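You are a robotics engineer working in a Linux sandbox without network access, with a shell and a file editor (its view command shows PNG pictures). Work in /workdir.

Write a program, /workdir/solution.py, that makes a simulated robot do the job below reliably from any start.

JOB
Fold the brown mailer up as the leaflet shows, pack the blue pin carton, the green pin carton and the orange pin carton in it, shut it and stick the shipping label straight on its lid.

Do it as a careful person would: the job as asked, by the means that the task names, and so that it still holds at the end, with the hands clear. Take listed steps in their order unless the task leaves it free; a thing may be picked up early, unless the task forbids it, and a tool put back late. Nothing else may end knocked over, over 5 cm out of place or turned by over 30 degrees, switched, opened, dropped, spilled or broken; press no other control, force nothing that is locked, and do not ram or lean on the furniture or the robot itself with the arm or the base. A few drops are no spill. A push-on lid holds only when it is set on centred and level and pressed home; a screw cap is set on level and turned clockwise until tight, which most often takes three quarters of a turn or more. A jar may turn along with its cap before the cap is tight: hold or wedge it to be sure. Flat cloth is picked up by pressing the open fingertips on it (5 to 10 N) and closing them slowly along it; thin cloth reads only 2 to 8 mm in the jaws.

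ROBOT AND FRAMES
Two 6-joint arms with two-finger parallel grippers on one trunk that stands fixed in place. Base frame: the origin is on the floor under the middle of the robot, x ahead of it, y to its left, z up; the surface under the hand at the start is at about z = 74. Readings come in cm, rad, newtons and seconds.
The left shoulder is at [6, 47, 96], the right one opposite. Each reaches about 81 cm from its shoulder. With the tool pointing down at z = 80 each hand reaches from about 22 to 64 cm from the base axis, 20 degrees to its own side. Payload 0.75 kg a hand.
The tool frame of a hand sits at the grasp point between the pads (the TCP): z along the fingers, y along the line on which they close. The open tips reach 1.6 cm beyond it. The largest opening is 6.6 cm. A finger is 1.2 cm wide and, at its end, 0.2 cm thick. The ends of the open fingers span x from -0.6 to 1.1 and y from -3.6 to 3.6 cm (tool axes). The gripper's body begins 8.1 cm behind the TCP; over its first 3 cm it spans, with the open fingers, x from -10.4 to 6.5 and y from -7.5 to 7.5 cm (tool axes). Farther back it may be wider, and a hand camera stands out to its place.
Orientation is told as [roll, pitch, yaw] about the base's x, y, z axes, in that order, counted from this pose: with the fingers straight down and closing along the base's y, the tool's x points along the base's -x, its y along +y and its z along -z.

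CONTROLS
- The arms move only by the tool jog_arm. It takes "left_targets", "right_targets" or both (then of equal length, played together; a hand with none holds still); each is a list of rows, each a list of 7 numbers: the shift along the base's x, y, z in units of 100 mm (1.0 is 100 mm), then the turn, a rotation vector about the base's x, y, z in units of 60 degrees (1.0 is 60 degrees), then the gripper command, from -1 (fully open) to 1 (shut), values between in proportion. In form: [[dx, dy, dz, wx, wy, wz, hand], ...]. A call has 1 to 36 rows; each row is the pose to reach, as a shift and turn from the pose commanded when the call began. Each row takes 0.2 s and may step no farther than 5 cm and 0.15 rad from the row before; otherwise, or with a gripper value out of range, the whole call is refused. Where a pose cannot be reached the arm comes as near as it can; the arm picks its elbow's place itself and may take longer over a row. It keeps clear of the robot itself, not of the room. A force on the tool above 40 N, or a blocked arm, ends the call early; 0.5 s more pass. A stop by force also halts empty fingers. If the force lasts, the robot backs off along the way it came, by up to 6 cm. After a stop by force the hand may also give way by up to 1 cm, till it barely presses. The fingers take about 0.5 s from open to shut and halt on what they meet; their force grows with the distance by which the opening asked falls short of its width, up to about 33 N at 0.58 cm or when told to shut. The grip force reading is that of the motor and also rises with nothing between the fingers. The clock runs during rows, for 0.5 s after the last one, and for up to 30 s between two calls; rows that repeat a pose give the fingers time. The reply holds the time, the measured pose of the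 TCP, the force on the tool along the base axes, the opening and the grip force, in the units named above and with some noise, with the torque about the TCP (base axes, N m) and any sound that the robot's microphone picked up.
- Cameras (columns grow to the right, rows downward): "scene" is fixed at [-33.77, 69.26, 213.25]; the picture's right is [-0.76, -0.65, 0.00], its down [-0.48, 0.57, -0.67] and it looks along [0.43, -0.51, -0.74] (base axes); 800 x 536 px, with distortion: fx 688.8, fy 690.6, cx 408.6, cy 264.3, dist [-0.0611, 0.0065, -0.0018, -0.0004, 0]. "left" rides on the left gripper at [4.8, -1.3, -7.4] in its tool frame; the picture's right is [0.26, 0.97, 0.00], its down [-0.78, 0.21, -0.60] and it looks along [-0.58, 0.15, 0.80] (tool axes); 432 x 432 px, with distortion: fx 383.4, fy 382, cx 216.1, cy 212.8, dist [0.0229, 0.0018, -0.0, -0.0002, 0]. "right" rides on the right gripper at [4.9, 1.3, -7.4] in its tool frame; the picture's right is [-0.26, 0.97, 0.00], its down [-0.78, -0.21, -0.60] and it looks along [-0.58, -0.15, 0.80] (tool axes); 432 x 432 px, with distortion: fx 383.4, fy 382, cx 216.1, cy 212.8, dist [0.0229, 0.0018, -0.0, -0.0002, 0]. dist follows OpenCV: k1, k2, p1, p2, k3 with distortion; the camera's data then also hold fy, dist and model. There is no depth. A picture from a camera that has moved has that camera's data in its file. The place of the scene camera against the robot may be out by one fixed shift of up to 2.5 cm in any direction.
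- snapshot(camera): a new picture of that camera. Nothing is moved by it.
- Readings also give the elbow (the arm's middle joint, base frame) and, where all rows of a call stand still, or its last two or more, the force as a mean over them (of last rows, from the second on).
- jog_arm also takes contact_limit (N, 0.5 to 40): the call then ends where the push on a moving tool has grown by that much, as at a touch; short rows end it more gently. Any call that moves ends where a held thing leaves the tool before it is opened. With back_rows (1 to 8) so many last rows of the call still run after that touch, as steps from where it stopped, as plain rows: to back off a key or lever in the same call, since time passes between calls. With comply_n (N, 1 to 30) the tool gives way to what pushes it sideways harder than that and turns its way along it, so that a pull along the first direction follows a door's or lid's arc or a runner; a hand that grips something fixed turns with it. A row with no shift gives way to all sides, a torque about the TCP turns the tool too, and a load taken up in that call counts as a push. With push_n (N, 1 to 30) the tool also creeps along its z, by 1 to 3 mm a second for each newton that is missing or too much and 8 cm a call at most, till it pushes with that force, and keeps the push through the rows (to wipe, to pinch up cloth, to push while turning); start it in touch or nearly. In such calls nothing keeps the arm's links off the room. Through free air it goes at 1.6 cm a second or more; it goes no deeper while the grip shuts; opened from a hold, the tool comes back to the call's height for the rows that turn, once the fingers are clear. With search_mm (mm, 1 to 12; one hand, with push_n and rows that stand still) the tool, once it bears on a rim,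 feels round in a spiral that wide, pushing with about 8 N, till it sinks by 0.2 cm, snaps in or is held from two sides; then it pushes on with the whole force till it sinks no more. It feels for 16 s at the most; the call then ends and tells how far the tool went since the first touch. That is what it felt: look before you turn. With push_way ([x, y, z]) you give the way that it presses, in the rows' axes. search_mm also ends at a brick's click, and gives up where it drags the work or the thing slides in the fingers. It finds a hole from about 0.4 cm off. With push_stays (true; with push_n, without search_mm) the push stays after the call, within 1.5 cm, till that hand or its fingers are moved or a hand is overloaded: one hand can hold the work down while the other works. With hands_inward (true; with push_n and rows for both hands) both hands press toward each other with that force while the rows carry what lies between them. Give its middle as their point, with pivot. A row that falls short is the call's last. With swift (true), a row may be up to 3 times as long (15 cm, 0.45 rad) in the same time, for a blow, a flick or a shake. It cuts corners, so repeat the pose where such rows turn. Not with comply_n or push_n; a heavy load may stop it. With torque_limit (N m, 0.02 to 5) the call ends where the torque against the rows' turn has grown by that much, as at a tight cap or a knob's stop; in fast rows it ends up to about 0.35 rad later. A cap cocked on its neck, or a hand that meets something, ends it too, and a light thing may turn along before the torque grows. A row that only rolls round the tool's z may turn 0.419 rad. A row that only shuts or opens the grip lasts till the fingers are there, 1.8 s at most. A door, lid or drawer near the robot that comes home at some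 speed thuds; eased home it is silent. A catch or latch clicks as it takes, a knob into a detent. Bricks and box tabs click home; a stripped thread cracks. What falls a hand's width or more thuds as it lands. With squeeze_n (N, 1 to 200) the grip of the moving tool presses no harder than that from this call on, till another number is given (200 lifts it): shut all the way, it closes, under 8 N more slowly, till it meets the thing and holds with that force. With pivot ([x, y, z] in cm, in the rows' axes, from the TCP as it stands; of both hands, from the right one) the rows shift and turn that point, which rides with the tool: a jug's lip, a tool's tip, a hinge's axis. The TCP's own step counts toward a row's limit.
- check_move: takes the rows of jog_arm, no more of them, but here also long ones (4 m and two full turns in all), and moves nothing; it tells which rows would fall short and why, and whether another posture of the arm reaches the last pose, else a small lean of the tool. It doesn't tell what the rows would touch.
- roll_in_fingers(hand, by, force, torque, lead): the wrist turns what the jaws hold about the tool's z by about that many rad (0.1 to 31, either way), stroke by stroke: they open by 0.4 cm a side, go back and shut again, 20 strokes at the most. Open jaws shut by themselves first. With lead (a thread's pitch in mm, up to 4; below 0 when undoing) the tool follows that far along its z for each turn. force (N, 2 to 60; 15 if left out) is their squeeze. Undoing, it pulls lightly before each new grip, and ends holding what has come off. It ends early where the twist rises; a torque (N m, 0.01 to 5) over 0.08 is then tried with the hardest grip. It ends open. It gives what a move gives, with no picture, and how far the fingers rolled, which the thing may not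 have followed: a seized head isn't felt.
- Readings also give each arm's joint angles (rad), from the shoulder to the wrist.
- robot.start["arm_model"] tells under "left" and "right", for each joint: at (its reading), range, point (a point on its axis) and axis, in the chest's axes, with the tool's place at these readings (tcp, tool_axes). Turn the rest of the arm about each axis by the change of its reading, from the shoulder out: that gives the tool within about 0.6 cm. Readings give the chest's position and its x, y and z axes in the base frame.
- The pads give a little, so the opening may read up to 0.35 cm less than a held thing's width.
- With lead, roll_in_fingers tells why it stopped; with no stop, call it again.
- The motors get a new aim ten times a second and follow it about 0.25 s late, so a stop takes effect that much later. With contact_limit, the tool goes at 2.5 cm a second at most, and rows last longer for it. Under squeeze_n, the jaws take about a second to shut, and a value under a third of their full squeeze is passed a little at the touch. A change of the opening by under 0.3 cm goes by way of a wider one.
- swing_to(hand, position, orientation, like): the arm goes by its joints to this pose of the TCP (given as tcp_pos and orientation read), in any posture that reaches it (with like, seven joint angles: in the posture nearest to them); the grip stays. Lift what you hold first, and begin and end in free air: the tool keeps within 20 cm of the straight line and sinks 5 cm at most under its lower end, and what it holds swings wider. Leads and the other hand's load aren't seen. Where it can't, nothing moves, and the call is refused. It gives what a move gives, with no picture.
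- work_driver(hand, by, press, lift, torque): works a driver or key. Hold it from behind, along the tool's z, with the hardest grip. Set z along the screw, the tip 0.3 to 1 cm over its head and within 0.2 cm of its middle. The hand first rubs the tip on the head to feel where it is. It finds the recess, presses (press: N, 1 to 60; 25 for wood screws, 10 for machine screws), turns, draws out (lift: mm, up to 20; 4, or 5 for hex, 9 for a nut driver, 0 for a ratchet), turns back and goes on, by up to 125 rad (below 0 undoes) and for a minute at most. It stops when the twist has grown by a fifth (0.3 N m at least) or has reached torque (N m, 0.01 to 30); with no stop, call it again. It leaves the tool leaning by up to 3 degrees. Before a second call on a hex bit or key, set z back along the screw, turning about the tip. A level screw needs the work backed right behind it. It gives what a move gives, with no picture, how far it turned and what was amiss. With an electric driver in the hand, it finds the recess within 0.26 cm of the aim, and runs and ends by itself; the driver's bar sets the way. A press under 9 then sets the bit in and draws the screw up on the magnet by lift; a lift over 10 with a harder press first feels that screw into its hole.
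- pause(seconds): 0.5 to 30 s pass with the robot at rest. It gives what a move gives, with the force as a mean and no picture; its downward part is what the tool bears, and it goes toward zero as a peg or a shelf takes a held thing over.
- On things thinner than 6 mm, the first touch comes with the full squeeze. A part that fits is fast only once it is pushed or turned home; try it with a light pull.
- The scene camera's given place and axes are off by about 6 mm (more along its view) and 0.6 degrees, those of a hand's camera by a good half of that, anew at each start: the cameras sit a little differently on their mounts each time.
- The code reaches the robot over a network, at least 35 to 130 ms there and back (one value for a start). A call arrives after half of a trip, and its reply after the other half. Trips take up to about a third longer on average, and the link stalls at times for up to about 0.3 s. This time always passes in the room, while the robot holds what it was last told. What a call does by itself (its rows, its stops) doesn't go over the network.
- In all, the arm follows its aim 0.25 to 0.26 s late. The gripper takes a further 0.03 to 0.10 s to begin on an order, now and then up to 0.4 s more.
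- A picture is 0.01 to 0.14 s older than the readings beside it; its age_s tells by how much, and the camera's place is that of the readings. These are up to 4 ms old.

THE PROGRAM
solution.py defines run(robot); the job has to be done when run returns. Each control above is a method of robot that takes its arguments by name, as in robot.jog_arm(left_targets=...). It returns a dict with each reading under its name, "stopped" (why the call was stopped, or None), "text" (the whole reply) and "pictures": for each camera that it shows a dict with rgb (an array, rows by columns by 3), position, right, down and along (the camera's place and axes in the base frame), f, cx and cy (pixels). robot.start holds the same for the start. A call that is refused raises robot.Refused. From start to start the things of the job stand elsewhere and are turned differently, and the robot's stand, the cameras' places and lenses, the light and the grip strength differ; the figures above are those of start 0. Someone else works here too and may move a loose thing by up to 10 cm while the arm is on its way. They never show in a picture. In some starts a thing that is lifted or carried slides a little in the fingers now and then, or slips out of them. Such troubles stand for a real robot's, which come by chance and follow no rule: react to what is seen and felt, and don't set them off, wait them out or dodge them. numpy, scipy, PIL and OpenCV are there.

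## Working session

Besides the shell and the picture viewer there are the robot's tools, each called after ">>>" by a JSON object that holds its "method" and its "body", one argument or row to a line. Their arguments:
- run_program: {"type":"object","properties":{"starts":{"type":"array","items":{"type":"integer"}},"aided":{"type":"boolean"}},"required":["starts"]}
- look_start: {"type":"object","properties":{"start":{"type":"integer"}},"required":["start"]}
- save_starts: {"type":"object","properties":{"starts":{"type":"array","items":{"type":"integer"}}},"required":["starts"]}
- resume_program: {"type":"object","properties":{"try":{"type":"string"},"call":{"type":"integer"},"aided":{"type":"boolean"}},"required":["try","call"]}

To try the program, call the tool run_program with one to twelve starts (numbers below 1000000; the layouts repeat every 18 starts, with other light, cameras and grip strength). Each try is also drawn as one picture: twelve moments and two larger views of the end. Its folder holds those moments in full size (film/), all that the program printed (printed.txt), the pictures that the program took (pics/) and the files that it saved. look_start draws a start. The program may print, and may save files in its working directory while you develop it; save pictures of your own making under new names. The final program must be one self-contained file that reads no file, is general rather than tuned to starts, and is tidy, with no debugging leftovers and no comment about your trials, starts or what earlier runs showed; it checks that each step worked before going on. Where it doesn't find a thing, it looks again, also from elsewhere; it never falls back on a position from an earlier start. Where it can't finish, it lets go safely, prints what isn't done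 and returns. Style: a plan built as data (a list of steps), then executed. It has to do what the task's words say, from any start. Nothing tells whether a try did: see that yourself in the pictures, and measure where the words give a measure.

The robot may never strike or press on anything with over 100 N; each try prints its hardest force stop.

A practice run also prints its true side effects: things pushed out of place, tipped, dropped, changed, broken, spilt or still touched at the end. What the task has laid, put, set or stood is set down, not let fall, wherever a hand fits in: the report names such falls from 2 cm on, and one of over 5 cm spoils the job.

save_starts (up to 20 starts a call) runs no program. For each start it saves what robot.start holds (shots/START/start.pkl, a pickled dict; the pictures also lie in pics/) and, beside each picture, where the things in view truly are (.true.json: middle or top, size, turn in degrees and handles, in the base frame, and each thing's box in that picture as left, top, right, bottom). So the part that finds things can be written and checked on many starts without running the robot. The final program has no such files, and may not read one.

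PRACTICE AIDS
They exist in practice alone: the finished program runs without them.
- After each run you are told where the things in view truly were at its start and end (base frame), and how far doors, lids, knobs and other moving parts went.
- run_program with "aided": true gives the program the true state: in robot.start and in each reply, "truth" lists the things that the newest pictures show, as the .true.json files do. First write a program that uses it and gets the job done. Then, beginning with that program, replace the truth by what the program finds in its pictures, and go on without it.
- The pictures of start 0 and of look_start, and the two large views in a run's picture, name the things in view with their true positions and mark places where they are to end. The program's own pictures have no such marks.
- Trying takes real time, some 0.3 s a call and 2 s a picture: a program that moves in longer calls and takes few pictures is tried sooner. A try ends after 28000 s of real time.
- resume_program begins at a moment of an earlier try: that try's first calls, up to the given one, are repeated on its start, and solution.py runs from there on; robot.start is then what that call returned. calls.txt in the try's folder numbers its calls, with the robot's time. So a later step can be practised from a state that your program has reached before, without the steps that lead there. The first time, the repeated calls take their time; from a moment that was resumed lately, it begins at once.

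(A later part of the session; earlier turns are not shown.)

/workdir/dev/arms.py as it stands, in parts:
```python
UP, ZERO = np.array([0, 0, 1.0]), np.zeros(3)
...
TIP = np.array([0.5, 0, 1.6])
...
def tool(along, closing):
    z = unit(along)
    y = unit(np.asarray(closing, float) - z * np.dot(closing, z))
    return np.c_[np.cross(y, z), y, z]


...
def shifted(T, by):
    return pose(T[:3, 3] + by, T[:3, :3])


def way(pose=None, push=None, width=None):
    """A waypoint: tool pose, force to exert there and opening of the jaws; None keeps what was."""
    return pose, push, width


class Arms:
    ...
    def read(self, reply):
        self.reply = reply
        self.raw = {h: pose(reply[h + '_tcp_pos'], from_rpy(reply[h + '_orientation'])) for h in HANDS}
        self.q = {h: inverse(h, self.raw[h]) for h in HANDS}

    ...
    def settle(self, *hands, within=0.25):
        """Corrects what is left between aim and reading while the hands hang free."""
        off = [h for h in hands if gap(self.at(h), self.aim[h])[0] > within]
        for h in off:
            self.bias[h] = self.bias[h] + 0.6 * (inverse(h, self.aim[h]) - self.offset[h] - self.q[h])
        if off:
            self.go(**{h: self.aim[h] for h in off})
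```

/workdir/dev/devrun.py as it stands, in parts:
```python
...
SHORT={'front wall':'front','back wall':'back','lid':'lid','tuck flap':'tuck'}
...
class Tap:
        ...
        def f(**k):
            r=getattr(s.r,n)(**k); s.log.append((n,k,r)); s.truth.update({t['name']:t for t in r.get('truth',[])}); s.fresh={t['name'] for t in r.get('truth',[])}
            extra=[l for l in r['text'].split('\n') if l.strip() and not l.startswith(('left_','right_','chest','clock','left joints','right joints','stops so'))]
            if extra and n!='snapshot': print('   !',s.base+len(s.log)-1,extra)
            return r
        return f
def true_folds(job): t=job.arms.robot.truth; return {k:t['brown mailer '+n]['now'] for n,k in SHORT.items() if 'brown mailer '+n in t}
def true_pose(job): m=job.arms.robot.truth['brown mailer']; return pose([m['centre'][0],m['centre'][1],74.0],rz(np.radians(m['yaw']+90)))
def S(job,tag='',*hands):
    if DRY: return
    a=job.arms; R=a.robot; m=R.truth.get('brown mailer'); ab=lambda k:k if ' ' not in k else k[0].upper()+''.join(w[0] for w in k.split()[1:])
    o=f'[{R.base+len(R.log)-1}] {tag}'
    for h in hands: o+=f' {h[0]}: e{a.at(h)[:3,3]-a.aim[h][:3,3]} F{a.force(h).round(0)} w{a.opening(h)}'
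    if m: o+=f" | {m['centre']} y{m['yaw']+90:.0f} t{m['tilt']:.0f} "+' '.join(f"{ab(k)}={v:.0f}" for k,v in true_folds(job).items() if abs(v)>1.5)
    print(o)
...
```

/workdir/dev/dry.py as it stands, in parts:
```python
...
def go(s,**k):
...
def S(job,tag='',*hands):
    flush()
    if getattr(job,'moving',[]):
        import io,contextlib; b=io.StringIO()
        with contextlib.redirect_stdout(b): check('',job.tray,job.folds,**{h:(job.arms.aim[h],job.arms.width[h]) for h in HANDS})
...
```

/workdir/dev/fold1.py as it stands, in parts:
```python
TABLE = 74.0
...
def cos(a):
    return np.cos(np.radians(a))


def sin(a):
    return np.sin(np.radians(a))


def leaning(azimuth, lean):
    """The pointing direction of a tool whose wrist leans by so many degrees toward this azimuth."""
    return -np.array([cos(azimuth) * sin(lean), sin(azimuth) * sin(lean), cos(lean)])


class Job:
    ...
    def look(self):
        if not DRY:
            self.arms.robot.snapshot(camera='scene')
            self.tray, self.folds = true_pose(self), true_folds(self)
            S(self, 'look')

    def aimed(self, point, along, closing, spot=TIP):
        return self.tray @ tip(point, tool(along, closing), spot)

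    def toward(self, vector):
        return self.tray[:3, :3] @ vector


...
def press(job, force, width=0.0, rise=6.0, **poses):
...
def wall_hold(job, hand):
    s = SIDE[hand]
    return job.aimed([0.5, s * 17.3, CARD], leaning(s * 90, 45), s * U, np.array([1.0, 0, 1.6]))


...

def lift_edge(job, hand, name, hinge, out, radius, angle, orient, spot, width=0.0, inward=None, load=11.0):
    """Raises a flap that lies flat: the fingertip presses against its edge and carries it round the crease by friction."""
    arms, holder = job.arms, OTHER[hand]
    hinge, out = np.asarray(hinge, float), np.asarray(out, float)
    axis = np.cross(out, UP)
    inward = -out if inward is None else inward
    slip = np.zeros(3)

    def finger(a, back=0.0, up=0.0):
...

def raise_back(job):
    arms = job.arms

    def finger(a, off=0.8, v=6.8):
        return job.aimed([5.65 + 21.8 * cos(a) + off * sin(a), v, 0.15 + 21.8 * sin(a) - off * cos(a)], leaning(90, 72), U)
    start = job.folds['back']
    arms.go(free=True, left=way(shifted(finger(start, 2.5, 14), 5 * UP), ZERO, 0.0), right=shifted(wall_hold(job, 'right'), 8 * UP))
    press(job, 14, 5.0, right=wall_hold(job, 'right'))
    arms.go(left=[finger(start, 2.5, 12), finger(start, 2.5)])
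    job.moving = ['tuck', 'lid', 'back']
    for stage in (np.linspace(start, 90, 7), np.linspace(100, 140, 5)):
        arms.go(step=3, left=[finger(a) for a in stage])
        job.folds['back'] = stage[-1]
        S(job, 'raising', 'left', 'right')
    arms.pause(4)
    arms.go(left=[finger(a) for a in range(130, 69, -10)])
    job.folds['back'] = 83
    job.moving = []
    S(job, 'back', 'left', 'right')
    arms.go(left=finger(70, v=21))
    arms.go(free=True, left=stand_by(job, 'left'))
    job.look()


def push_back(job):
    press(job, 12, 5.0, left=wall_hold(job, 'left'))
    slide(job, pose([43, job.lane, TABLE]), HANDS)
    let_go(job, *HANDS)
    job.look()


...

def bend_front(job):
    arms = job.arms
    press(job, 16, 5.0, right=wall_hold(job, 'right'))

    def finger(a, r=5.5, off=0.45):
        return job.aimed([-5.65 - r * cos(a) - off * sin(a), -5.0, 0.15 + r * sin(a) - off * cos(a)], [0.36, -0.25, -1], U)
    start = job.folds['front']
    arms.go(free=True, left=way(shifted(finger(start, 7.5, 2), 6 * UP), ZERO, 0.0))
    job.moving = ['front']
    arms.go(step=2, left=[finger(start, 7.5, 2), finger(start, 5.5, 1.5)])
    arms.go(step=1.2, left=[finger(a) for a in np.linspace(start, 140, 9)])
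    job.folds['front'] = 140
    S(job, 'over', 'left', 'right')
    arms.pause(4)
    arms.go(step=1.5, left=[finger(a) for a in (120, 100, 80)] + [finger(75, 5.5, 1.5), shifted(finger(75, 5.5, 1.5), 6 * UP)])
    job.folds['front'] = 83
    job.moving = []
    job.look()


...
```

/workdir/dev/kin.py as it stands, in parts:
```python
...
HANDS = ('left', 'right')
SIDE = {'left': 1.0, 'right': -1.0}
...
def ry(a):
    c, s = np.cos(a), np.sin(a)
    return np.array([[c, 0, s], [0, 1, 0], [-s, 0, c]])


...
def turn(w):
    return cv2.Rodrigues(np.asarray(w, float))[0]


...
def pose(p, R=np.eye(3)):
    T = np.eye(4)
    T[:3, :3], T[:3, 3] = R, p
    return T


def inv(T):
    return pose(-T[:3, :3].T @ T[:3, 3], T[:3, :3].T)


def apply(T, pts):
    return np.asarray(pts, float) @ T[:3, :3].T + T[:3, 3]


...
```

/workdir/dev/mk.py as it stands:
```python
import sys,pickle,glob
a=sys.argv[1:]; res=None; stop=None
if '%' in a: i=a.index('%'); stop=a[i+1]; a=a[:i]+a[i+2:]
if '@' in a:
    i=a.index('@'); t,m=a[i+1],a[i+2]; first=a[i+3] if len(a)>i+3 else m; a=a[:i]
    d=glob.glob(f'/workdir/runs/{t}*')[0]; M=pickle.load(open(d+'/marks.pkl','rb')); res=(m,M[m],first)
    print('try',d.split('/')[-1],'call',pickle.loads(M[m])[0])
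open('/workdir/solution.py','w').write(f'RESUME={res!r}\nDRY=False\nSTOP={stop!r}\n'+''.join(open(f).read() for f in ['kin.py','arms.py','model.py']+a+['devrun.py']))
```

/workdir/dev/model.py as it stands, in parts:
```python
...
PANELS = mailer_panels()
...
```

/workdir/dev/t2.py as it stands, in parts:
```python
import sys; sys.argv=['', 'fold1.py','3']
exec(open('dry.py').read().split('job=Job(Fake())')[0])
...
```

View /workdir/start0/pics/000_scene.png

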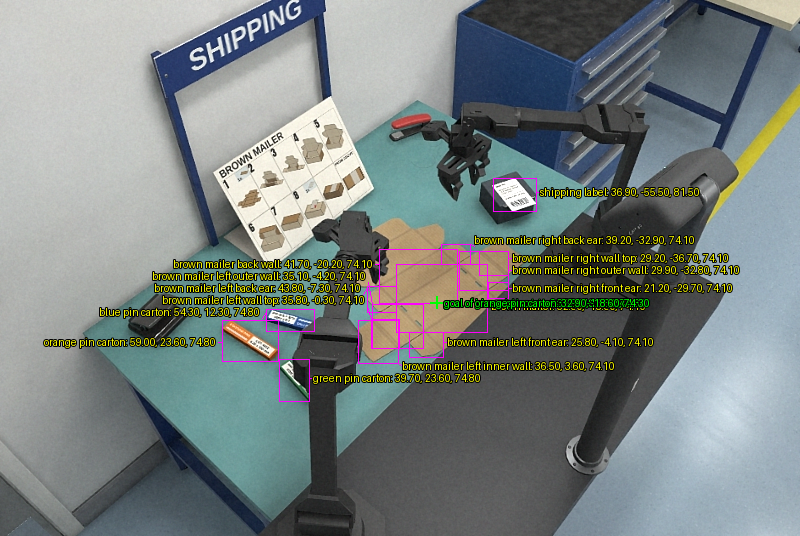

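```bash
cd /workdir; cat runs/014_start7/out.txt; ls runs/014_start7 runs/014_start7/film runs/014_start7/pics; cat runs/014_start7/calls.txt | tail -30; cat dev/dry.py
```

```text
== lift_lid call 24 t 43.5
[28] press r: e[ 0.03 -0.01 -0.02] F[-0. -2. 23.] w0.0 | [30.9, 2.4, 74.1] y1 t0 
[32] land [0.   0.   0.01] l: e[-0.19  0.23  0.02] F[-8.  6. 15.] w2.77 | [30.9, 2.4, 74.1] y1 t0 
[34] load [0.36 0.21 0.01] l: e[-0.23  0.07  0.03] F[-4. 12. 10.] w3.04 | [30.9, 2.4, 74.1] y1 t0 
[35] begun l: e[-0.03  0.11 -0.78] F[12.  2. -2.] w3.13 | [30.9, 2.4, 74.1] y1 t0 back=7 lid=5 Lw=3
[36] up l: e[-2.06 -1.98 -1.26] F[ 4. -3. -1.] w2.96 | [30.9, 2.4, 74.1] y1 t0 
[37] off l: e[ 0.22  0.03 -0.87] F[ 0.  0. -2.] w2.96 | [30.9, 2.4, 74.1] y1 t0 
[39] look | [30.9, 2.4, 74.1] y1 t0 
== raise_back call 39 t 63.5
[45] press r: e[-0.01 -0.01 -0.04] F[ 2.  1. 16.] w5.06 | [30.9, 2.4, 74.2] y1 t0 
Traceback (most recent call last):
  File "solution.py", line 666, in run
    p[0](job,*p[1:])
    ~~~~^^^^^^^^^^^^
  File "solution.py", line 445, in raise_back
    arms.go(left=[finger(start, 2.5, 12), finger(start, 2.5)])
    ~~~~~~~^^^^^^^^^^^^^^^^^^^^^^^^^^^^^^^^^^^^^^^^^^^^^^^^^^^
  File "solution.py", line 204, in go
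    commands = {h: self.commands(h, rows[h] + rows[h][-1:] * hold, h in paths) for h in HANDS}
                   ~~~~~~~~~~~~~^^^^^^^^^^^^^^^^^^^^^^^^^^^^^^^^^^^^^^^^^^^^^^
  File "solution.py", line 223, in commands
    q = joints(hand, T)
  File "solution.py", line 126, in joints
    raise Trouble(f'the {hand} hand cannot reach {T[:3, 3].round(1)}')
<run_path>.Trouble: the left hand cannot reach [58.1 16.2 72.9]

runs/014_start7:
calls.txt
film
film.png
log.pkl
marks.pkl
out.txt
pics
printed.txt
solution.py

runs/014_start7/film:
00_0s.png
01_5s.png
02_16s.png
03_21s.png
04_27s.png
05_38s.png
06_43s.png
07_50s.png
08_55s.png
09_61s.png
10_69s.png
11_70s.png

runs/014_start7/pics:
033_scene.json
033_scene.png
051_scene.json
051_scene.png
16 32.5 s jog_arm
17 32.6 s snapshot
18 35.9 s jog_arm
19 37.1 s jog_arm
20 38.2 s jog_arm
21 39.0 s jog_arm
22 41.5 s jog_arm
23 43.3 s jog_arm
24 43.5 s snapshot
25 44.8 s jog_arm
26 46.0 s jog_arm
27 47.0 s jog_arm
28 48.3 s jog_arm
29 49.7 s jog_arm
30 51.0 s jog_arm
31 51.8 s jog_arm
32 52.8 s jog_arm
33 54.3 s jog_arm
34 55.1 s jog_arm
35 56.6 s jog_arm
36 59.2 s jog_arm
37 61.3 s jog_arm
38 63.5 s jog_arm
39 63.7 s snapshot
40 65.3 s jog_arm
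41 66.2 s jog_arm
42 67.4 s jog_arm
43 68.2 s jog_arm
44 69.3 s jog_arm
45 70.3 s jog_arm
import sys
from scipy.spatial import cKDTree
from PIL import Image
DRY=True; RESUME=None; STOP=None
src=open('/workdir/dev/dz.py').read()
exec(''.join(open('/workdir/dev/'+f).read() for f in ['kin.py','arms.py','model.py']+sys.argv[1].split(',')+['devrun.py']))
exec(src[src.index('def loft'):].replace('def hand(','def handpts(').replace('=hand(T,w)','=handpts(T,w)').replace('pr(hand(T,w))','pr(handpts(T,w))'))
class Fake:
    Refused=ValueError; truth={}
    start={'left_tcp_pos':[34.3,8.5,101],'right_tcp_pos':[33,-25,107],'left_orientation':[0,0,0],'right_orientation':[0,0,0],'left_grip_width':6.6,'right_grip_width':6.6,'clock':0}
clock=[0]; ROWS={}; ims=[]; DRAW=[int(x) for x in sys.argv[3].split(',')] if len(sys.argv)>3 else []; count=[0]
_commands=Arms.commands
def commands(s,h,rows,moving): ROWS[h]=(rows,moving); return _commands(s,h,rows,moving)
Arms.commands=commands
_go=Arms.go
def go(s,**k):
    before=dict(job.folds); _go(s,**k); count[0]+=1
    mv=set(getattr(job,'moving',[]))
    for n,(p,*_) in PANELS.items():
        if p in mv and not p in('front','back') or (p in mv and p=='back' and 'lid' in mv) or (p in mv and p=='front' and len(mv)==1): mv.add(n)
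    F=panel_frames(job.folds); worst={}; m=PART!='tip'
    def rep(k,D,i): 
        j=np.argmin(np.where(m,D,99))
        if D[j]<worst.get(k,(0.7,))[0]: worst[k]=(D[j],PART[j],i)
    n=len(ROWS['left'][0])
    for i in range(n):
        PP={}
        for h in HANDS:
            T,f,w=ROWS[h][0][i]; P=PP[h]=handpts(T,w)
            if not ROWS[h][1] or all(np.allclose(r[0],T) for r in ROWS[h][0]) and n>1: continue
            q=inverse(h,T); d=np.linalg.norm(T[:3,3]-T[:3,2]*WRIST-[6,47*SIDE[h],96])
            if d>58.5: worst[h[0]+' far']=min(worst.get(h[0]+' far',(0,)),(-d,'',i))
            if q[4]<0.3: worst[h[0]+' sing']=min(worst.get(h[0]+' sing',(9,)),(q[4],'',i))
            if abs(q[5])>2.9 or q[4]>2.1 or abs(q[3])>2.8: worst[h[0]+' lim']=(0,str(q),i)
            rep(h[0]+' table',P[:,2]-74,i); rep(h[0]+' plate',np.hypot(np.maximum(P[:,0]-19,0),np.maximum(P[:,2]-83,0))-0.5,i)
            rep(h[0]+' feeder',np.hypot(np.maximum(P[:,1]-(job.lane-35),0),np.maximum(P[:,2]-81.6,0)),i) if getattr(job,'feeder_check',True) else 0
            for nm,M in F.items():
                if nm not in mv: rep(h[0]+' '+nm,pdist(apply(inv(job.tray@M),P),PANELS[nm][3]),i)
        g=cKDTree(PP['left']).query(PP['right'],distance_upper_bound=3)[0].min()
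        if g<worst.get('hands',(1.8,))[0]: worst['hands']=(g,'',i)
    if worst: print(f'  #{count[0]} line {sys._getframe(1).f_lineno-LINE0} {sys._getframe(1).f_code.co_name} n={n}:',' '.join(f'[{k} {v[0]:.1f} {v[1]}@{v[2]}]' for k,v in worst.items()))
    if count[0] in DRAW: PEND.append(1)
PEND=[]
def flush():
    if PEND: PEND.clear(); ims.append(draw(job.tray,job.folds,**{h:(job.arms.aim[h],job.arms.width[h]) for h in HANDS}))
def S(job,tag='',*hands):
    flush()
    if getattr(job,'moving',[]):
        import io,contextlib; b=io.StringIO()
        with contextlib.redirect_stdout(b): check('',job.tray,job.folds,**{h:(job.arms.aim[h],job.arms.width[h]) for h in HANDS})
        if '[' in b.getvalue() and len(sys.argv)>3: print(f'    at #{count[0]}',tag,b.getvalue().strip())
LINE0=''.join(open('/workdir/dev/'+f).read() for f in ['kin.py','arms.py','model.py']).count('\n')
Arms.go=go
def joints(h,T):
    q=inverse(h,T)
    if q is None: raise Trouble(f'{h} {T[:3,3]} unreachable')
    return q
def send(s,c,swift):
    for h in HANDS:
        prev=s.command[h]
        for T,_ in c[h]:
            d,a=gap(prev,T); prev=T
            if d>(15 if swift else 5) or a>(0.45 if swift else 0.15): print('  ROW TOO LONG',count[0]+1,h,round(d,1),round(a,2))
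        s.command[h]=prev; s.q[h]=inverse(h,s.aim[h])
    clock[0]+=0.2*len(c['left'])+0.65
Arms.send=send
Arms.pause=lambda s,seconds: clock.__setitem__(0,clock[0]+seconds)
job=Job(Fake()); job.lane=float(sys.argv[2]); job.tray=pose([33,job.lane,74])
for p in PLAN:
    print('==',p[0].__name__,p[1:],round(clock[0]),'#',count[0]); p[0](job,*p[1:])
print('end',clock[0])
if ims: save(ims)
```

```bash
cd /workdir/dev; python3 - <<'E'
s=open('fold1.py').read()
a=s.index('def lift_edge'); b=s.index('def raise_back')
new='''def squeeze_flaps(job, angle=75, load=10.0):
    """Presses on the edges of both side flaps at once, so that they buckle up at their inner creases."""
    arms = job.arms
    slip = {h: np.zeros(3) for h in HANDS}

    def finger(hand, a, back=0.0, up=0.0):
        s = SIDE[hand]
        point = [0.5, s * (18.7 + (7.27 + back) * cos(a)), (7.27 + back) * sin(a) + up] + slip[hand]
        return job.aimed(point, leaning(s * 90, 10 + 0.2 * a), V, TIP + [0, s * 3.3, 0])

    def astray(hand):
        return job.tray[:3, :3].T @ (arms.at(hand)[:3, 3] - finger(hand, 0)[:3, 3])

    def thrust(hand, a, force):
        return job.toward([0, -SIDE[hand] * force * cos(a), -force * sin(a)])
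    arms.go(free=True, **{h: way(finger(h, 0, 1.0, 6), ZERO, 6.6) for h in HANDS})
    arms.go(step=2, **{h: finger(h, 0, 1.0, 0.6) for h in HANDS})
    arms.settle(*HANDS, within=0.2)
    arms.go(step=0.4, **{h: way(finger(h, 0, 1.0), -7 * UP) for h in HANDS})
    for h in HANDS:
        slip[h] += astray(h) * UP
    S(job, f'land', *HANDS)
    arms.go(step=0.3, **{h: [way(finger(h, 0), thrust(h, 0, load) - 5 * UP), way(None, thrust(h, 0, load) - 2 * UP)] for h in HANDS})
    for h in HANDS:
        slip[h] += astray(h) * V
    S(job, f'load {slip}', *HANDS)
    job.moving = [h + ' inner' for h in HANDS]
    arms.go(step=1, **{h: [way(finger(h, a), thrust(h, a, load - a / 20) + UP * cos(a)) for a in np.linspace(0, angle, 9)[1:]] for h in HANDS})
    job.folds.update({h + ' inner': angle for h in HANDS})
    S(job, 'up', *HANDS)
    arms.go(step=1.5, **{h: [way(finger(h, angle, 1.5), ZERO), finger(h, 35, 3.0)] for h in HANDS})
    job.folds.update({h + ' inner': angle / 2 for h in HANDS})
    S(job, 'off', *HANDS)


def flap_grip(job, hand, u, lean, angle=65, r=4.2, out=0.0):
    s = SIDE[hand]
    along = -np.array([0, s * cos(angle), sin(angle)])
    normal = np.array([0, sin(angle), -s * cos(angle)])
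    R = turn(normal * np.radians(lean)) @ tool(along, normal)
    return job.tray @ pose([u, s * 18.7, 0.15] - r * along + s * out * normal, R)


def take_flaps(job, u, lean, hands=HANDS):
    arms = job.arms
    job.moving = [h + ' inner' for h in HANDS]
    arms.go(step=2, angle=0.14, **{h: [way(flap_grip(job, h, u, lean, r=8.5, out=1.2), ZERO, 6.6), flap_grip(job, h, u, lean, r=5.2, out=1.0), way(flap_grip(job, h, u, lean), None, 2.0), way(None, None, 0.0)] for h in hands}, hold=2)
    job.folds.update({h + ' inner': 65 for h in hands})
    S(job, 'pinched', *hands)


def rock(job, u, angle, to=None):
    """Rocks the blank that both hands hold over the crease at u, so that the table bends the wall beyond it."""
    arms = job.arms
    grips = {h: inv(job.tray) @ arms.aim[h] for h in HANDS}
    if to is not None:
        arms.go(step=2.5, **{h: [shifted(T, UP) @ grips[h] for T in (job.tray, to)] + [to @ grips[h]] for h in HANDS})
        job.tray = to
        S(job, 'carried', *HANDS)

    def at(hand, a):
        R = ry(np.radians(a) * np.sign(u))
        return way(job.tray @ pose(np.array([u, 0, 0]) - R @ [u, 0, 0], R) @ grips[hand], -4 * UP)
    job.moving = list(PANELS)
    for stage in ((0, angle / 4, angle / 2), (angle * 0.75, angle)):
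        arms.go(step=2, angle=0.1, hold=1, **{h: [at(h, a) for a in stage] for h in HANDS})
        S(job, 'rocked', *HANDS)
    arms.go(step=2, **{h: [at(h, a) for a in np.linspace(angle, 0, 5)[1:]] for h in HANDS})
    job.folds['back' if u > 0 else 'front'] = angle / 2
    job.moving = []
    S(job, 'flat', *HANDS)


def drop_flap(job, *hands):
    arms = job.arms
    job.moving = [h + ' inner' for h in HANDS]
    arms.go(**{h: [way(None, ZERO, 3.0), way(None, None, 6.0), arms.aim[h] @ pose([0, 0, -6])] for h in hands})
    job.folds.update({h + ' inner': 38 for h in hands})
    job.moving = []


def start_back(job):
    take_flaps(job, 2.5, 0)
    rock(job, 5.65, 45)
    drop_flap(job, 'left')
    job.look()


def start_front(job):
    arms = job.arms
    arms.go(right=[way(None, ZERO, 3.0), way(None, None, 6.6)])
    arms.go(free=True, left=way(flap_grip(job, 'left', -2.5, 22, r=11), ZERO, 6.6))
    take_flaps(job, -2.5, 22)
    rock(job, -5.65, 42, pose([42, job.lane, TABLE]))
    drop_flap(job, 'left')
    job.look()


'''
s=s[:a]+new+s[b:]
s=s.replace("""    arms.go(free=True, left=way(shifted(finger(start, 2.5, 14), 5 * UP), ZERO, 0.0), right=shifted(wall_hold(job, 'right'), 8 * UP))
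    press(job, 14, 5.0, right=wall_hold(job, 'right'))
""","""    arms.go(free=True, left=way(shifted(finger(start, 2.5, 14), 5 * UP), ZERO, 0.0), right=way(None, -8 * UP))
""")
s=s.replace("    press(job, 16, 5.0, right=wall_hold(job, 'right'))\n","    arms.go(right=way(None, -8 * UP))\n")
a=s.index('def push_back'); b=s.index('def bend_front'); s=s[:a]+s[b:]
s=s[:s.index('PLAN =')]+"PLAN = [(park,), (place_blank,), (squeeze_flaps,), (start_back,), (raise_back,), (start_front,), (bend_front,), (fold_ears, 'left')]\n"
open('fold2.py','w').write(s)
E
python3 dry.py fold2.py 3 2>&1 | grep -v Warn | cut -c1-220
```

```text
== park () 0 # 0
== place_blank () 0 # 0
== squeeze_flaps () 9 # 6
== start_back () 21 # 12
== raise_back () 30 # 17
  #19 line 198 raise_back n=4: [l tuck 0.0 finger@3]
== start_front () 52 # 24
  #28 line 149 rock n=6: [l left wing 0.1 rail@2] [r right wing 0.1 rail@2]
  #30 line 158 rock n=5: [l sing 0.2 @3] [r sing 0.1 @3]
  #31 line 160 rock n=8: [l sing 0.3 @0] [r sing 0.3 @0]
== bend_front () 66 # 32
  #33 line 216 bend_front n=1: [r right inner 0.0 finger@0]
  #34 line 221 bend_front n=8: [l left wing 0.0 stub@1]
  #35 line 223 bend_front n=5: [l plate -0.5 rail@1]
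== fold_ears ('left',) 82 # 37
  #39 line 252 fold_ears n=3: [l left back ear 0.6 finger@2]
  #40 line 254 fold_ears n=23: [l sing 0.3 @11]
  #44 line 252 fold_ears n=3: [l left front ear 0.5 finger@2]
  #45 line 254 fold_ears n=18: [l front 0.3 finger@17]
end 107.95000000000002
```

```bash
cd /workdir/dev; sed -i 's/-2.5, 22/-3.2, 12/g' fold2.py; python3 mk.py fold2.py % bend_front @ 013 lift_tuck squeeze_flaps
```

```text
try 013_start7 call 24
```

>>> {"method": "resume_program", "body": {
  "try": "013_start7",
  "call": 24,
  "aided": true
}}

```text
start 7: the program ran to its end; ended at 69 s after 14 calls; force stops 0; side effects: mailer right inner is still touched; picture: runs/015_start7/film.png
truly, at the start (base frame, cm): brown mailer middle [34.5, -1.0, 74.1], turned -88.0 degrees; blue pin carton middle [51.0, 28.6, 74.8], turned -180.0 degrees; brown mailer inside top [34.9, -1.0, 74.3], turned -88.0 degrees; green pin carton middle [52.8, 21.8, 74.8], turned -9.0 degrees; orange pin carton middle [55.2, 35.8, 74.8], turned -17.0 degrees; shipping label middle [43.1, -52.7, 81.5], turned -108.0 degrees; brown mailer right outer wall middle [35.1, -15.5, 74.1], turned to -0.0 degrees (shut 90.0, open 0.0); brown mailer left inner wall middle [33.7, 21.4, 74.1], turned to 0.0 degrees (shut 90.0, open 0.0); brown mailer right front ear middle [25.8, -14.4, 74.1], turned to -0.0 degrees (shut 90.0, open 0.0); brown mailer left wall top middle [33.8, 17.5, 74.1], turned to 0.0 degrees (shut 90.0, open 0.0); brown mailer right wall top middle [35.2, -19.5, 74.1], turned to 0.0 degrees (shut 90.0, open 0.0); brown mailer front wall middle [25.2, -1.4, 74.1], turned to -0.0 degrees (shut 90.0, open 0.0); brown mailer right back ear middle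 [44.2, -13.7, 74.1], turned to 0.0 degrees (shut 90.0, open 0.0); brown mailer left outer wall middle [34.0, 13.5, 74.1], turned to -0.0 degrees (shut 90.0, open 0.0); brown mailer back wall middle [43.8, -0.7, 74.1], turned to -0.0 degrees (shut 90.0, open 0.0); brown mailer left back ear middle [43.2, 12.3, 74.1], turned to 0.0 degrees (shut 90.0, open 0.0)
truly, at the end (base frame, cm): brown mailer middle [32.5, 2.0, 74.4], turned -91.0 degrees; blue pin carton middle [34.3, 48.1, 74.8], turned -90.0 degrees; brown mailer inside top [32.9, 2.0, 74.5], turned -91.0 degrees; green pin carton middle [26.4, 47.9, 74.8], turned 90.0 degrees; orange pin carton middle [42.4, 48.6, 74.8], turned -91.0 degrees; shipping label middle [43.1, -52.7, 81.5], turned -108.0 degrees; brown mailer right inner wall middle [32.2, -18.4, 77.8], turned to 57.0 degrees (shut 90.0, open 0.0); brown mailer right wall top middle [32.3, -16.5, 74.5], turned to 6.6 degrees (shut 90.0, open 0.0); brown mailer right outer wall middle [32.4, -12.5, 74.4], turned to 0.8 degrees (shut 90.0, open 0.0); brown mailer left lid wing middle [50.9, 14.2, 76.4], turned to 0.1 degrees (shut 90.0, open 0.0); brown mailer right back ear middle [41.5, -11.1, 75.1], turned to 0.9 degrees (shut 90.0, open 0.0); brown mailer right front ear middle [23.2, -10.9, 74.2], turned to 1.3 degrees (shut 90.0, open 0.0); brown mailer tuck flap middle [59.5, 1.7, 77.6], turned to 0.0 degrees (shut 90.0, open 0.0); brown mailer lid middle [50.8, 1.8, 76.4], turned to 0.2 degrees (shut 90.0, open 0.0); brown mailer left back ear middle [41.8, 14.9, 75.0], turned to 0.1 degrees (shut 90.0, open 0.0); brown mailer right lid wing middle [50.7, -10.6, 76.4], turned to 0.6 degrees (shut 90.0, open 0.0)
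truly, parts that move: brown mailer right outer wall turns from 90 (shut) to 0 (open) degrees: -0 at the start, -6.2 to 2.4 on the way, 0.8 at the end; brown mailer left inner wall turns from 90 (shut) to 0 (open) degrees: 0 at the start, -0.1 to 65.4 on the way, 30.3 at the end; brown mailer right front ear turns from 90 (shut) to 0 (open) degrees: -0 at the start, -0 to 1.3 on the way, 1.3 at the end; brown mailer left wall top turns from 90 (shut) to 0 (open) degrees: 0 at the start, -0.6 to 11.4 on the way, 0.8 at the end; brown mailer right wall top turns from 90 (shut) to 0 (open) degrees: 0 at the start, -0.1 to 7 on the way, 6.6 at the end; brown mailer front wall turns from 90 (shut) to 0 (open) degrees: -0 at the start, -0 to -0 on the way, -0 at the end; brown mailer right back ear turns from 90 (shut) to 0 (open) degrees: 0 at the start, 0 to 0.9 on the way, 0.9 at the end; brown mailer left outer wall turns from 90 (shut) to 0 (open) degrees: -0 at the start, -2.1 to 7.3 on the way, -0 at the end
```

```bash
cd /workdir; cat $(ls -d runs/* | tail -1)/out.txt
```

```text
== squeeze_flaps call 24 t 43.5
[28] land l: e[-0.08  0.05  0.09] F[-3.  2. 19.] w6.59 r: e[-0.08 -0.11 -0.05] F[-2. -2. 12.] w6.59 | [30.8, 2.3, 74.2] y1 t0 
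[29] load {'left': array([ 0.  , -0.47,  0.09]), 'right': array([ 0.  , -0.73, -0.05])} l: e[-0.58 -0.48  0.01] F[-3.  8.  4.] w6.59 r: e[ 0.02 -0.73 -0.07] F[ -3. -17.   8.] w6.61 | [30.9, 1.3, 74.1] y2 t0 
[30] up l: e[-0.01  0.1  -0.09] F[-0.  3.  2.] w6.59 r: e[ 0.06 -0.02 -0.  ] F[-2. -5.  6.] w6.59 | [31.2, 1.4, 74.2] y1 t0 Lt=11 Li=65 Rt=6 Ri=70
[31] off l: e[-0.02 -0.07 -0.05] F[ 1. -1.  1.] w6.59 r: e[ 0.21  0.23 -0.02] F[1. 1. 1.] w6.59 | [31.1, 1.5, 74.2] y1 t0 Li=30 Ri=32
== start_back call 31 t 56.3
[32] pinched l: e[-0.06  0.06 -0.08] F[-2.  3.  0.] w0.21 r: e[-0.01  0.1  -0.06] F[-2. -3.  3.] w0.21 | [31.8, 2.2, 74.2] y2 t0 Lo=7 Lt=7 Li=49 Ro=2 Rt=7 Ri=54
[33] rocked l: e[-0.17 -0.   -0.19] F[-3. -0.  1.] w0.21 r: e[-0.37  0.31 -0.04] F[-6. -2.  8.] w0.23 | [32.4, 2.3, 76.3] y1 t17 Lo=2 Lt=7 Li=55 Ro=-4 Rt=4 Ri=64
[34] rocked l: e[-0.21  0.05 -0.18] F[-5.  1.  3.] w0.27 r: e[-0.39  0.54  0.41] F[-6. -2. 12.] w0.29 | [33.9, 2.6, 77.7] y1 t30 Lo=-2 Lt=8 Li=59 Ro=-6 Rt=4 Ri=66
[35] flat l: e[-0.2   0.08 -0.23] F[ 4. -2. -1.] w0.21 r: e[-0.09  0.01 -0.08] F[4. 2. 2.] w0.23 | [31.8, 2.1, 74.6] y2 t4 Lo=2 Lt=7 Li=54 Rt=6 Ri=58
[37] look | [32.0, 2.0, 74.4] y0 t2 Li=30 Rt=6 Ri=58
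== raise_back call 37 t 66.6
Traceback (most recent call last):
  File "solution.py", line 689, in run
    p[0](job,*p[1:])
    ~~~~^^^^^^^^^^^^
  File "solution.py", line 486, in raise_back
    arms.go(left=[finger(start, 2.5, 12), finger(start, 2.5)])
    ~~~~~~~^^^^^^^^^^^^^^^^^^^^^^^^^^^^^^^^^^^^^^^^^^^^^^^^^^^
  File "solution.py", line 204, in go
    commands = {h: self.commands(h, rows[h] + rows[h][-1:] * hold, h in paths) for h in HANDS}
                   ~~~~~~~~~~~~~^^^^^^^^^^^^^^^^^^^^^^^^^^^^^^^^^^^^^^^^^^^^^^
  File "solution.py", line 223, in commands
    q = joints(hand, T)
  File "solution.py", line 126, in joints
    raise Trouble(f'the {hand} hand cannot reach {T[:3, 3].round(1)}')
<run_path>.Trouble: the left hand cannot reach [59.4 16.4 75.1]
```

```bash
cd /workdir/dev; python3 - <<'E'
s=open('fold2.py').read()
s=s.replace("angle=65, r=4.2, out=0.0","angle=62, r=4.8, out=0.0").replace("take_flaps(job, 2.5, 0)","take_flaps(job, 3.7, -5)").replace("-3.2, 12","-3.7, 12")
s=s.replace("@ grips[hand], -4 * UP)","@ grips[hand], job.toward([np.sign(u) * 2.0 * (a > 0), 0, -8 if a > 0 else -2]))")
s=s.replace("rock(job, 5.65, 45)","rock(job, 5.65, 52)").replace("rock(job, -5.65, 42,","rock(job, -5.65, 48,")
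s=s.replace("""    start = job.folds['back']
    arms.go(free=True, left=way(shifted(finger(start, 2.5, 14), 5 * UP), ZERO, 0.0), right=way(None, -8 * UP))
    arms.go(left=[finger(start, 2.5, 12), finger(start, 2.5)])""","""    start = 20
    arms.go(free=True, left=way(shifted(finger(start, 2.5, 14), 5 * UP), ZERO, 0.0), right=way(None, -8 * UP))
    arms.go(left=[finger(start, 2.5, 12), finger(start, 2.5)])
    S(job, 'under', 'left')""")
open('fold2.py','w').write(s)
s=open('devrun.py').read()
s=s.replace("def true_folds(job): t=job.arms.robot.truth; return {k:t['brown mailer '+n]['now'] for n,k in SHORT.items() if 'brown mailer '+n in t}",
"""def true_folds(job):
    R=job.arms.robot; t=R.truth; f={k:t['brown mailer '+n]['now'] for n,k in SHORT.items() if 'brown mailer '+n in t}
    for w,sg,kids in(('back',1,('left back ear','right back ear','lid')),('front',-1,('left front ear','right front ear'))):
        if 'brown mailer '+w+' wall' not in R.fresh and 'brown mailer' in R.fresh:
            for k in kids:
                if 'brown mailer '+k in R.fresh and abs(f[k])<8:
                    p=apply(inv(true_pose(job)),t['brown mailer '+k]['centre']); f[w]=np.degrees(np.arctan2(p[2]-0.15,sg*p[0]-5.65)); break
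    return f""")
s=s.replace("""f"{ab(k)}={v:.0f}" for k,v""","""f"{ab(k)}{'=' if any(SHORT.get(n[13:])==k for n in R.fresh) else '~'}{v:.0f}" for k,v""")
open('devrun.py','w').write(s)
E
python3 dry.py fold2.py 3 2>&1 | grep -v Warn | cut -c1-220 | head -12; python3 mk.py fold2.py % bend_front @ 015 start_back
```

```text
== park () 0 # 0
== place_blank () 0 # 0
== squeeze_flaps () 9 # 6
== start_back () 21 # 12
== raise_back () 31 # 17
  #19 line 198 raise_back n=4: [l left wing 0.0 rail@3]
== start_front () 53 # 24
  #30 line 158 rock n=7: [r sing 0.2 @2] [l sing 0.3 @1] [r lim 0.0 [ 0.83  0.4   2.41 -3.    0.41 -2.73]@6] [l lim 0.0 [ 0.65  0.35  2.55  3.01  0.51 -2.62]@6]
  #31 line 160 rock n=8: [r sing 0.2 @1] [r lim 0.0 [ 0.77  0.38  2.36  3.01  0.27 -2.47]@0] [l sing 0.3 @1]
== bend_front () 68 # 32
  #33 line 217 bend_front n=1: [r right inner 0.0 finger@0]
  #35 line 224 bend_front n=5: [l plate -0.5 rail@1]
try 015_start7 call 31
```

>>> {"method": "resume_program", "body": {
  "try": "015_start7",
  "call": 31,
  "aided": true
}}

```text
start 7: the program ran to its end; ended at 100 s after 20 calls; force stops 0; side effects: mailer right inner is still touched; picture: runs/016_start7/film.png
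truly, at the start (base frame, cm): brown mailer middle [34.5, -1.0, 74.1], turned -88.0 degrees; blue pin carton middle [51.0, 28.6, 74.8], turned -180.0 degrees; brown mailer inside top [34.9, -1.0, 74.3], turned -88.0 degrees; green pin carton middle [52.8, 21.8, 74.8], turned -9.0 degrees; orange pin carton middle [55.2, 35.8, 74.8], turned -17.0 degrees; shipping label middle [43.1, -52.7, 81.5], turned -108.0 degrees; brown mailer right outer wall middle [35.1, -15.5, 74.1], turned to -0.0 degrees (shut 90.0, open 0.0); brown mailer left inner wall middle [33.7, 21.4, 74.1], turned to 0.0 degrees (shut 90.0, open 0.0); brown mailer right front ear middle [25.8, -14.4, 74.1], turned to -0.0 degrees (shut 90.0, open 0.0); brown mailer left wall top middle [33.8, 17.5, 74.1], turned to 0.0 degrees (shut 90.0, open 0.0); brown mailer right wall top middle [35.2, -19.5, 74.1], turned to 0.0 degrees (shut 90.0, open 0.0); brown mailer front wall middle [25.2, -1.4, 74.1], turned to -0.0 degrees (shut 90.0, open 0.0); brown mailer right back ear middle [44.2, -13.7, 74.1], turned to 0.0 degrees (shut 90.0, open 0.0); brown mailer left outer wall middle [34.0, 13.5, 74.1], turned to -0.0 degrees (shut 90.0, open 0.0); brown mailer back wall middle [43.8, -0.7, 74.1], turned to -0.0 degrees (shut 90.0, open 0.0); brown mailer left back ear middle [43.2, 12.3, 74.1], turned to 0.0 degrees (shut 90.0, open 0.0)
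truly, at the end (base frame, cm): brown mailer middle [42.7, 3.1, 76.5], turned -95.0 degrees; blue pin carton middle [34.3, 48.1, 74.8], turned -90.0 degrees; green pin carton middle [26.4, 47.9, 74.8], turned 90.0 degrees; orange pin carton middle [42.4, 48.6, 74.8], turned -91.0 degrees; shipping label middle [43.1, -52.7, 81.5], turned -108.0 degrees; brown mailer right inner wall middle [40.5, -17.4, 78.4], turned to 63.1 degrees (shut 90.0, open 0.0); brown mailer right wall top middle [41.4, -15.3, 75.5], turned to 3.7 degrees (shut 90.0, open 0.0); brown mailer left front ear middle [34.8, 16.8, 74.7], turned to 0.8 degrees (shut 90.0, open 0.0); brown mailer left inner wall middle [44.1, 25.2, 77.8], turned to 22.8 degrees (shut 90.0, open 0.0); brown mailer left wall top middle [44.2, 21.5, 76.5], turned to -1.4 degrees (shut 90.0, open 0.0); brown mailer right outer wall middle [41.6, -11.4, 76.0], turned to -7.9 degrees (shut 90.0, open 0.0); brown mailer right front ear middle [32.7, -9.2, 74.7], turned to 1.2 degrees (shut 90.0, open 0.0); brown mailer left outer wall middle [43.8, 17.5, 76.5], turned to 0.0 degrees (shut 90.0, open 0.0); brown mailer right back ear middle [47.7, -10.4, 81.3], turned to -1.2 degrees (shut 90.0, open 0.0); brown mailer left back ear middle [49.8, 15.5, 81.3], turned to 0.1 degrees (shut 90.0, open 0.0); brown mailer right lid wing middle [49.3, -9.9, 90.4], turned to -1.1 degrees (shut 90.0, open 0.0)
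truly, parts that move: brown mailer right outer wall turns from 90 (shut) to 0 (open) degrees: -0 at the start, -7.9 to 6.6 on the way, -7.9 at the end; brown mailer left inner wall turns from 90 (shut) to 0 (open) degrees: 0 at the start, -0.1 to 65.4 on the way, 22.8 at the end; brown mailer right front ear turns from 90 (shut) to 0 (open) degrees: -0 at the start, -0 to 6.4 on the way, 1.2 at the end; brown mailer left wall top turns from 90 (shut) to 0 (open) degrees: 0 at the start, -1.4 to 11.4 on the way, -1.4 at the end; brown mailer right wall top turns from 90 (shut) to 0 (open) degrees: 0 at the start, -0.1 to 6.6 on the way, 3.7 at the end; brown mailer front wall turns from 90 (shut) to 0 (open) degrees: -0 at the start, -0 to -0 on the way, -0 at the end; brown mailer right back ear turns from 90 (shut) to 0 (open) degrees: 0 at the start, -5.9 to 0.3 on the way, -1.2 at the end; brown mailer left outer wall turns from 90 (shut) to 0 (open) degrees: -0 at the start, -4.2 to 5.2 on the way, 0 at the end
```

```bash
cd /workdir; cat $(ls -d runs/* | tail -1)/out.txt
```

```text
== start_back call 31 t 56.3
[32] pinched l: e[-0.11  0.02 -0.04] F[-2.  3.  1.] w0.21 r: e[ 0.07  0.04 -0.05] F[-2. -2.  2.] w0.21 | [31.2, 1.9, 74.2] y1 t0 Lo=5 Lt=7 Li=49 Ro=5 Rt=6 Ri=50
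[33] rocked l: e[-0.08 -0.05 -0.29] F[-4. -1.  3.] w0.21 r: e[-0.09  0.21 -0.19] F[-6.  0.  7.] w0.23 | [32.3, 2.1, 77.1] y1 t25 front~69 back~5 Lo=-3 Lt=7 Li=56 Ro=-5 Rt=5 Ri=59
[34] rocked l: e[-0.   -0.16  0.01] F[-6. -1. 10.] w0.21 r: e[0.03 0.29 0.54] F[-8. -4. 18.] w0.21 | [34.2, 2.2, 78.9] y1 t50 front~89 back~5 Lo=-4 Lt=7 Li=57 Ro=-4 Rt=2 Ri=63
[35] flat l: e[-0.16  0.04 -0.18] F[ 3. -2. -2.] w0.21 r: e[-0.08 -0.02 -0.26] F[ 3.  2. -2.] w0.21 | [31.2, 1.9, 74.3] y1 t2 back~22 Lo=2 Lt=6 Li=52 Ro=2 Rt=6 Ri=53
[37] look | [31.3, 1.8, 74.3] y0 t1 back~22 Li=30 Ro=2 Rt=6 Ri=54
== raise_back call 37 t 67.2
[39] under l: e[0.68 0.9  0.37] F[-6.  5.  2.] w0.0 | [31.9, 1.7, 74.5] y-2 t2 back~27 Li~30 Ro=4 Rt=7 Ri=53
[40] raising l: e[0.32 0.3  0.19] F[ 4.  0. -0.] w0.0 r: e[-0.3  -0.24 -0.48] F[-2. -2.  4.] w0.21 | [30.4, 1.5, 75.6] y2 t7 back~84 lid=10 Li~30 Ro=7 Rt=6 Ri=56 Rfe=6 Rbe=-6
[41] raising l: e[ 0.29 -0.04  0.15] F[3. 0. 3.] w0.0 r: e[-0.31 -0.23 -0.49] F[-1. -1.  1.] w0.23 | [30.2, 1.5, 74.3] y3 t2 back~129 lid=6 Li~30 Rt=6 Ri=55
[43] back l: e[-0.03  0.39  0.17] F[-4.  2.  1.] w0.0 r: e[-0.32 -0.2  -0.5 ] F[0. 0. 1.] w0.21 | [30.6, 1.6, 74.2] y1 t1 front~3 back~73 Li~30 Rt=6 Ri=55
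[46] look | [30.7, 1.6, 74.2] y1 t0 front~2 back~70 Li=29 Rt=6 Ri=54
== start_front call 46 t 90.0
[49] pinched l: e[-0.05  0.04 -0.11] F[-2.  1.  1.] w0.0 r: e[0.1  0.51 0.17] F[-2.  0.  9.] w0.34 | [30.2, 3.0, 74.2] y3 t0 back~69 Li=23 Ri=53
[50] carried l: e[-0.04  0.14  0.17] F[-3. -0.  1.] w0.0 r: e[0.09 0.36 0.51] F[-4. -4. 10.] w0.21 | [40.9, 4.1, 74.2] y4 t0 back~69 Li=23 Rt=2 Ri=57
[51] rocked l: e[-0.69  0.19 -0.66] F[ 3. -2. -3.] w0.0 r: e[-0.22  0.18 -0.04] F[4. 2. 5.] w0.23 | [42.7, 3.1, 76.5] y-5 t14 front~9 back~87 Li=23 Ro=-8 Rt=4 Ri=63
ion.py", line 697, in run
    p[0](job,*p[1:])
    ~~~~^^^^^^^^^^^^
  File "solution.py", line 474, in start_front
    rock(job, -5.65, 48, pose([42, job.lane, TABLE]))
    ~~~~^^^^^^^^^^^^^^^^^^^^^^^^^^^^^^^^^^^^^^^^^^^^^
  File "solution.py", line 446, in rock
    arms.go(step=2, angle=0.1, hold=1, **{h: [at(h, a) for a in stage] for h in HANDS})
    ~~~~~~~^^^^^^^^^^^^^^^^^^^^^^^^^^^^^^^^^^^^^^^^^^^^^^^^^^^^^^^^^^^^^^^^^^^^^^^^^^^^
  File "solution.py", line 204, in go
    commands = {h: self.commands(h, rows[h] + rows[h][-1:] * hold, h in paths) for h in HANDS}
                   ~~~~~~~~~~~~~^^^^^^^^^^^^^^^^^^^^^^^^^^^^^^^^^^^^^^^^^^^^^^
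  File "solution.py", line 223, in commands
    q = joints(hand, T)
  File "solution.py", line 126, in joints
    raise Trouble(f'the {hand} hand cannot reach {T[:3, 3].round(1)}')
<run_path>.Trouble: the right hand cannot reach [ 34.7 -18.   78.5]
```

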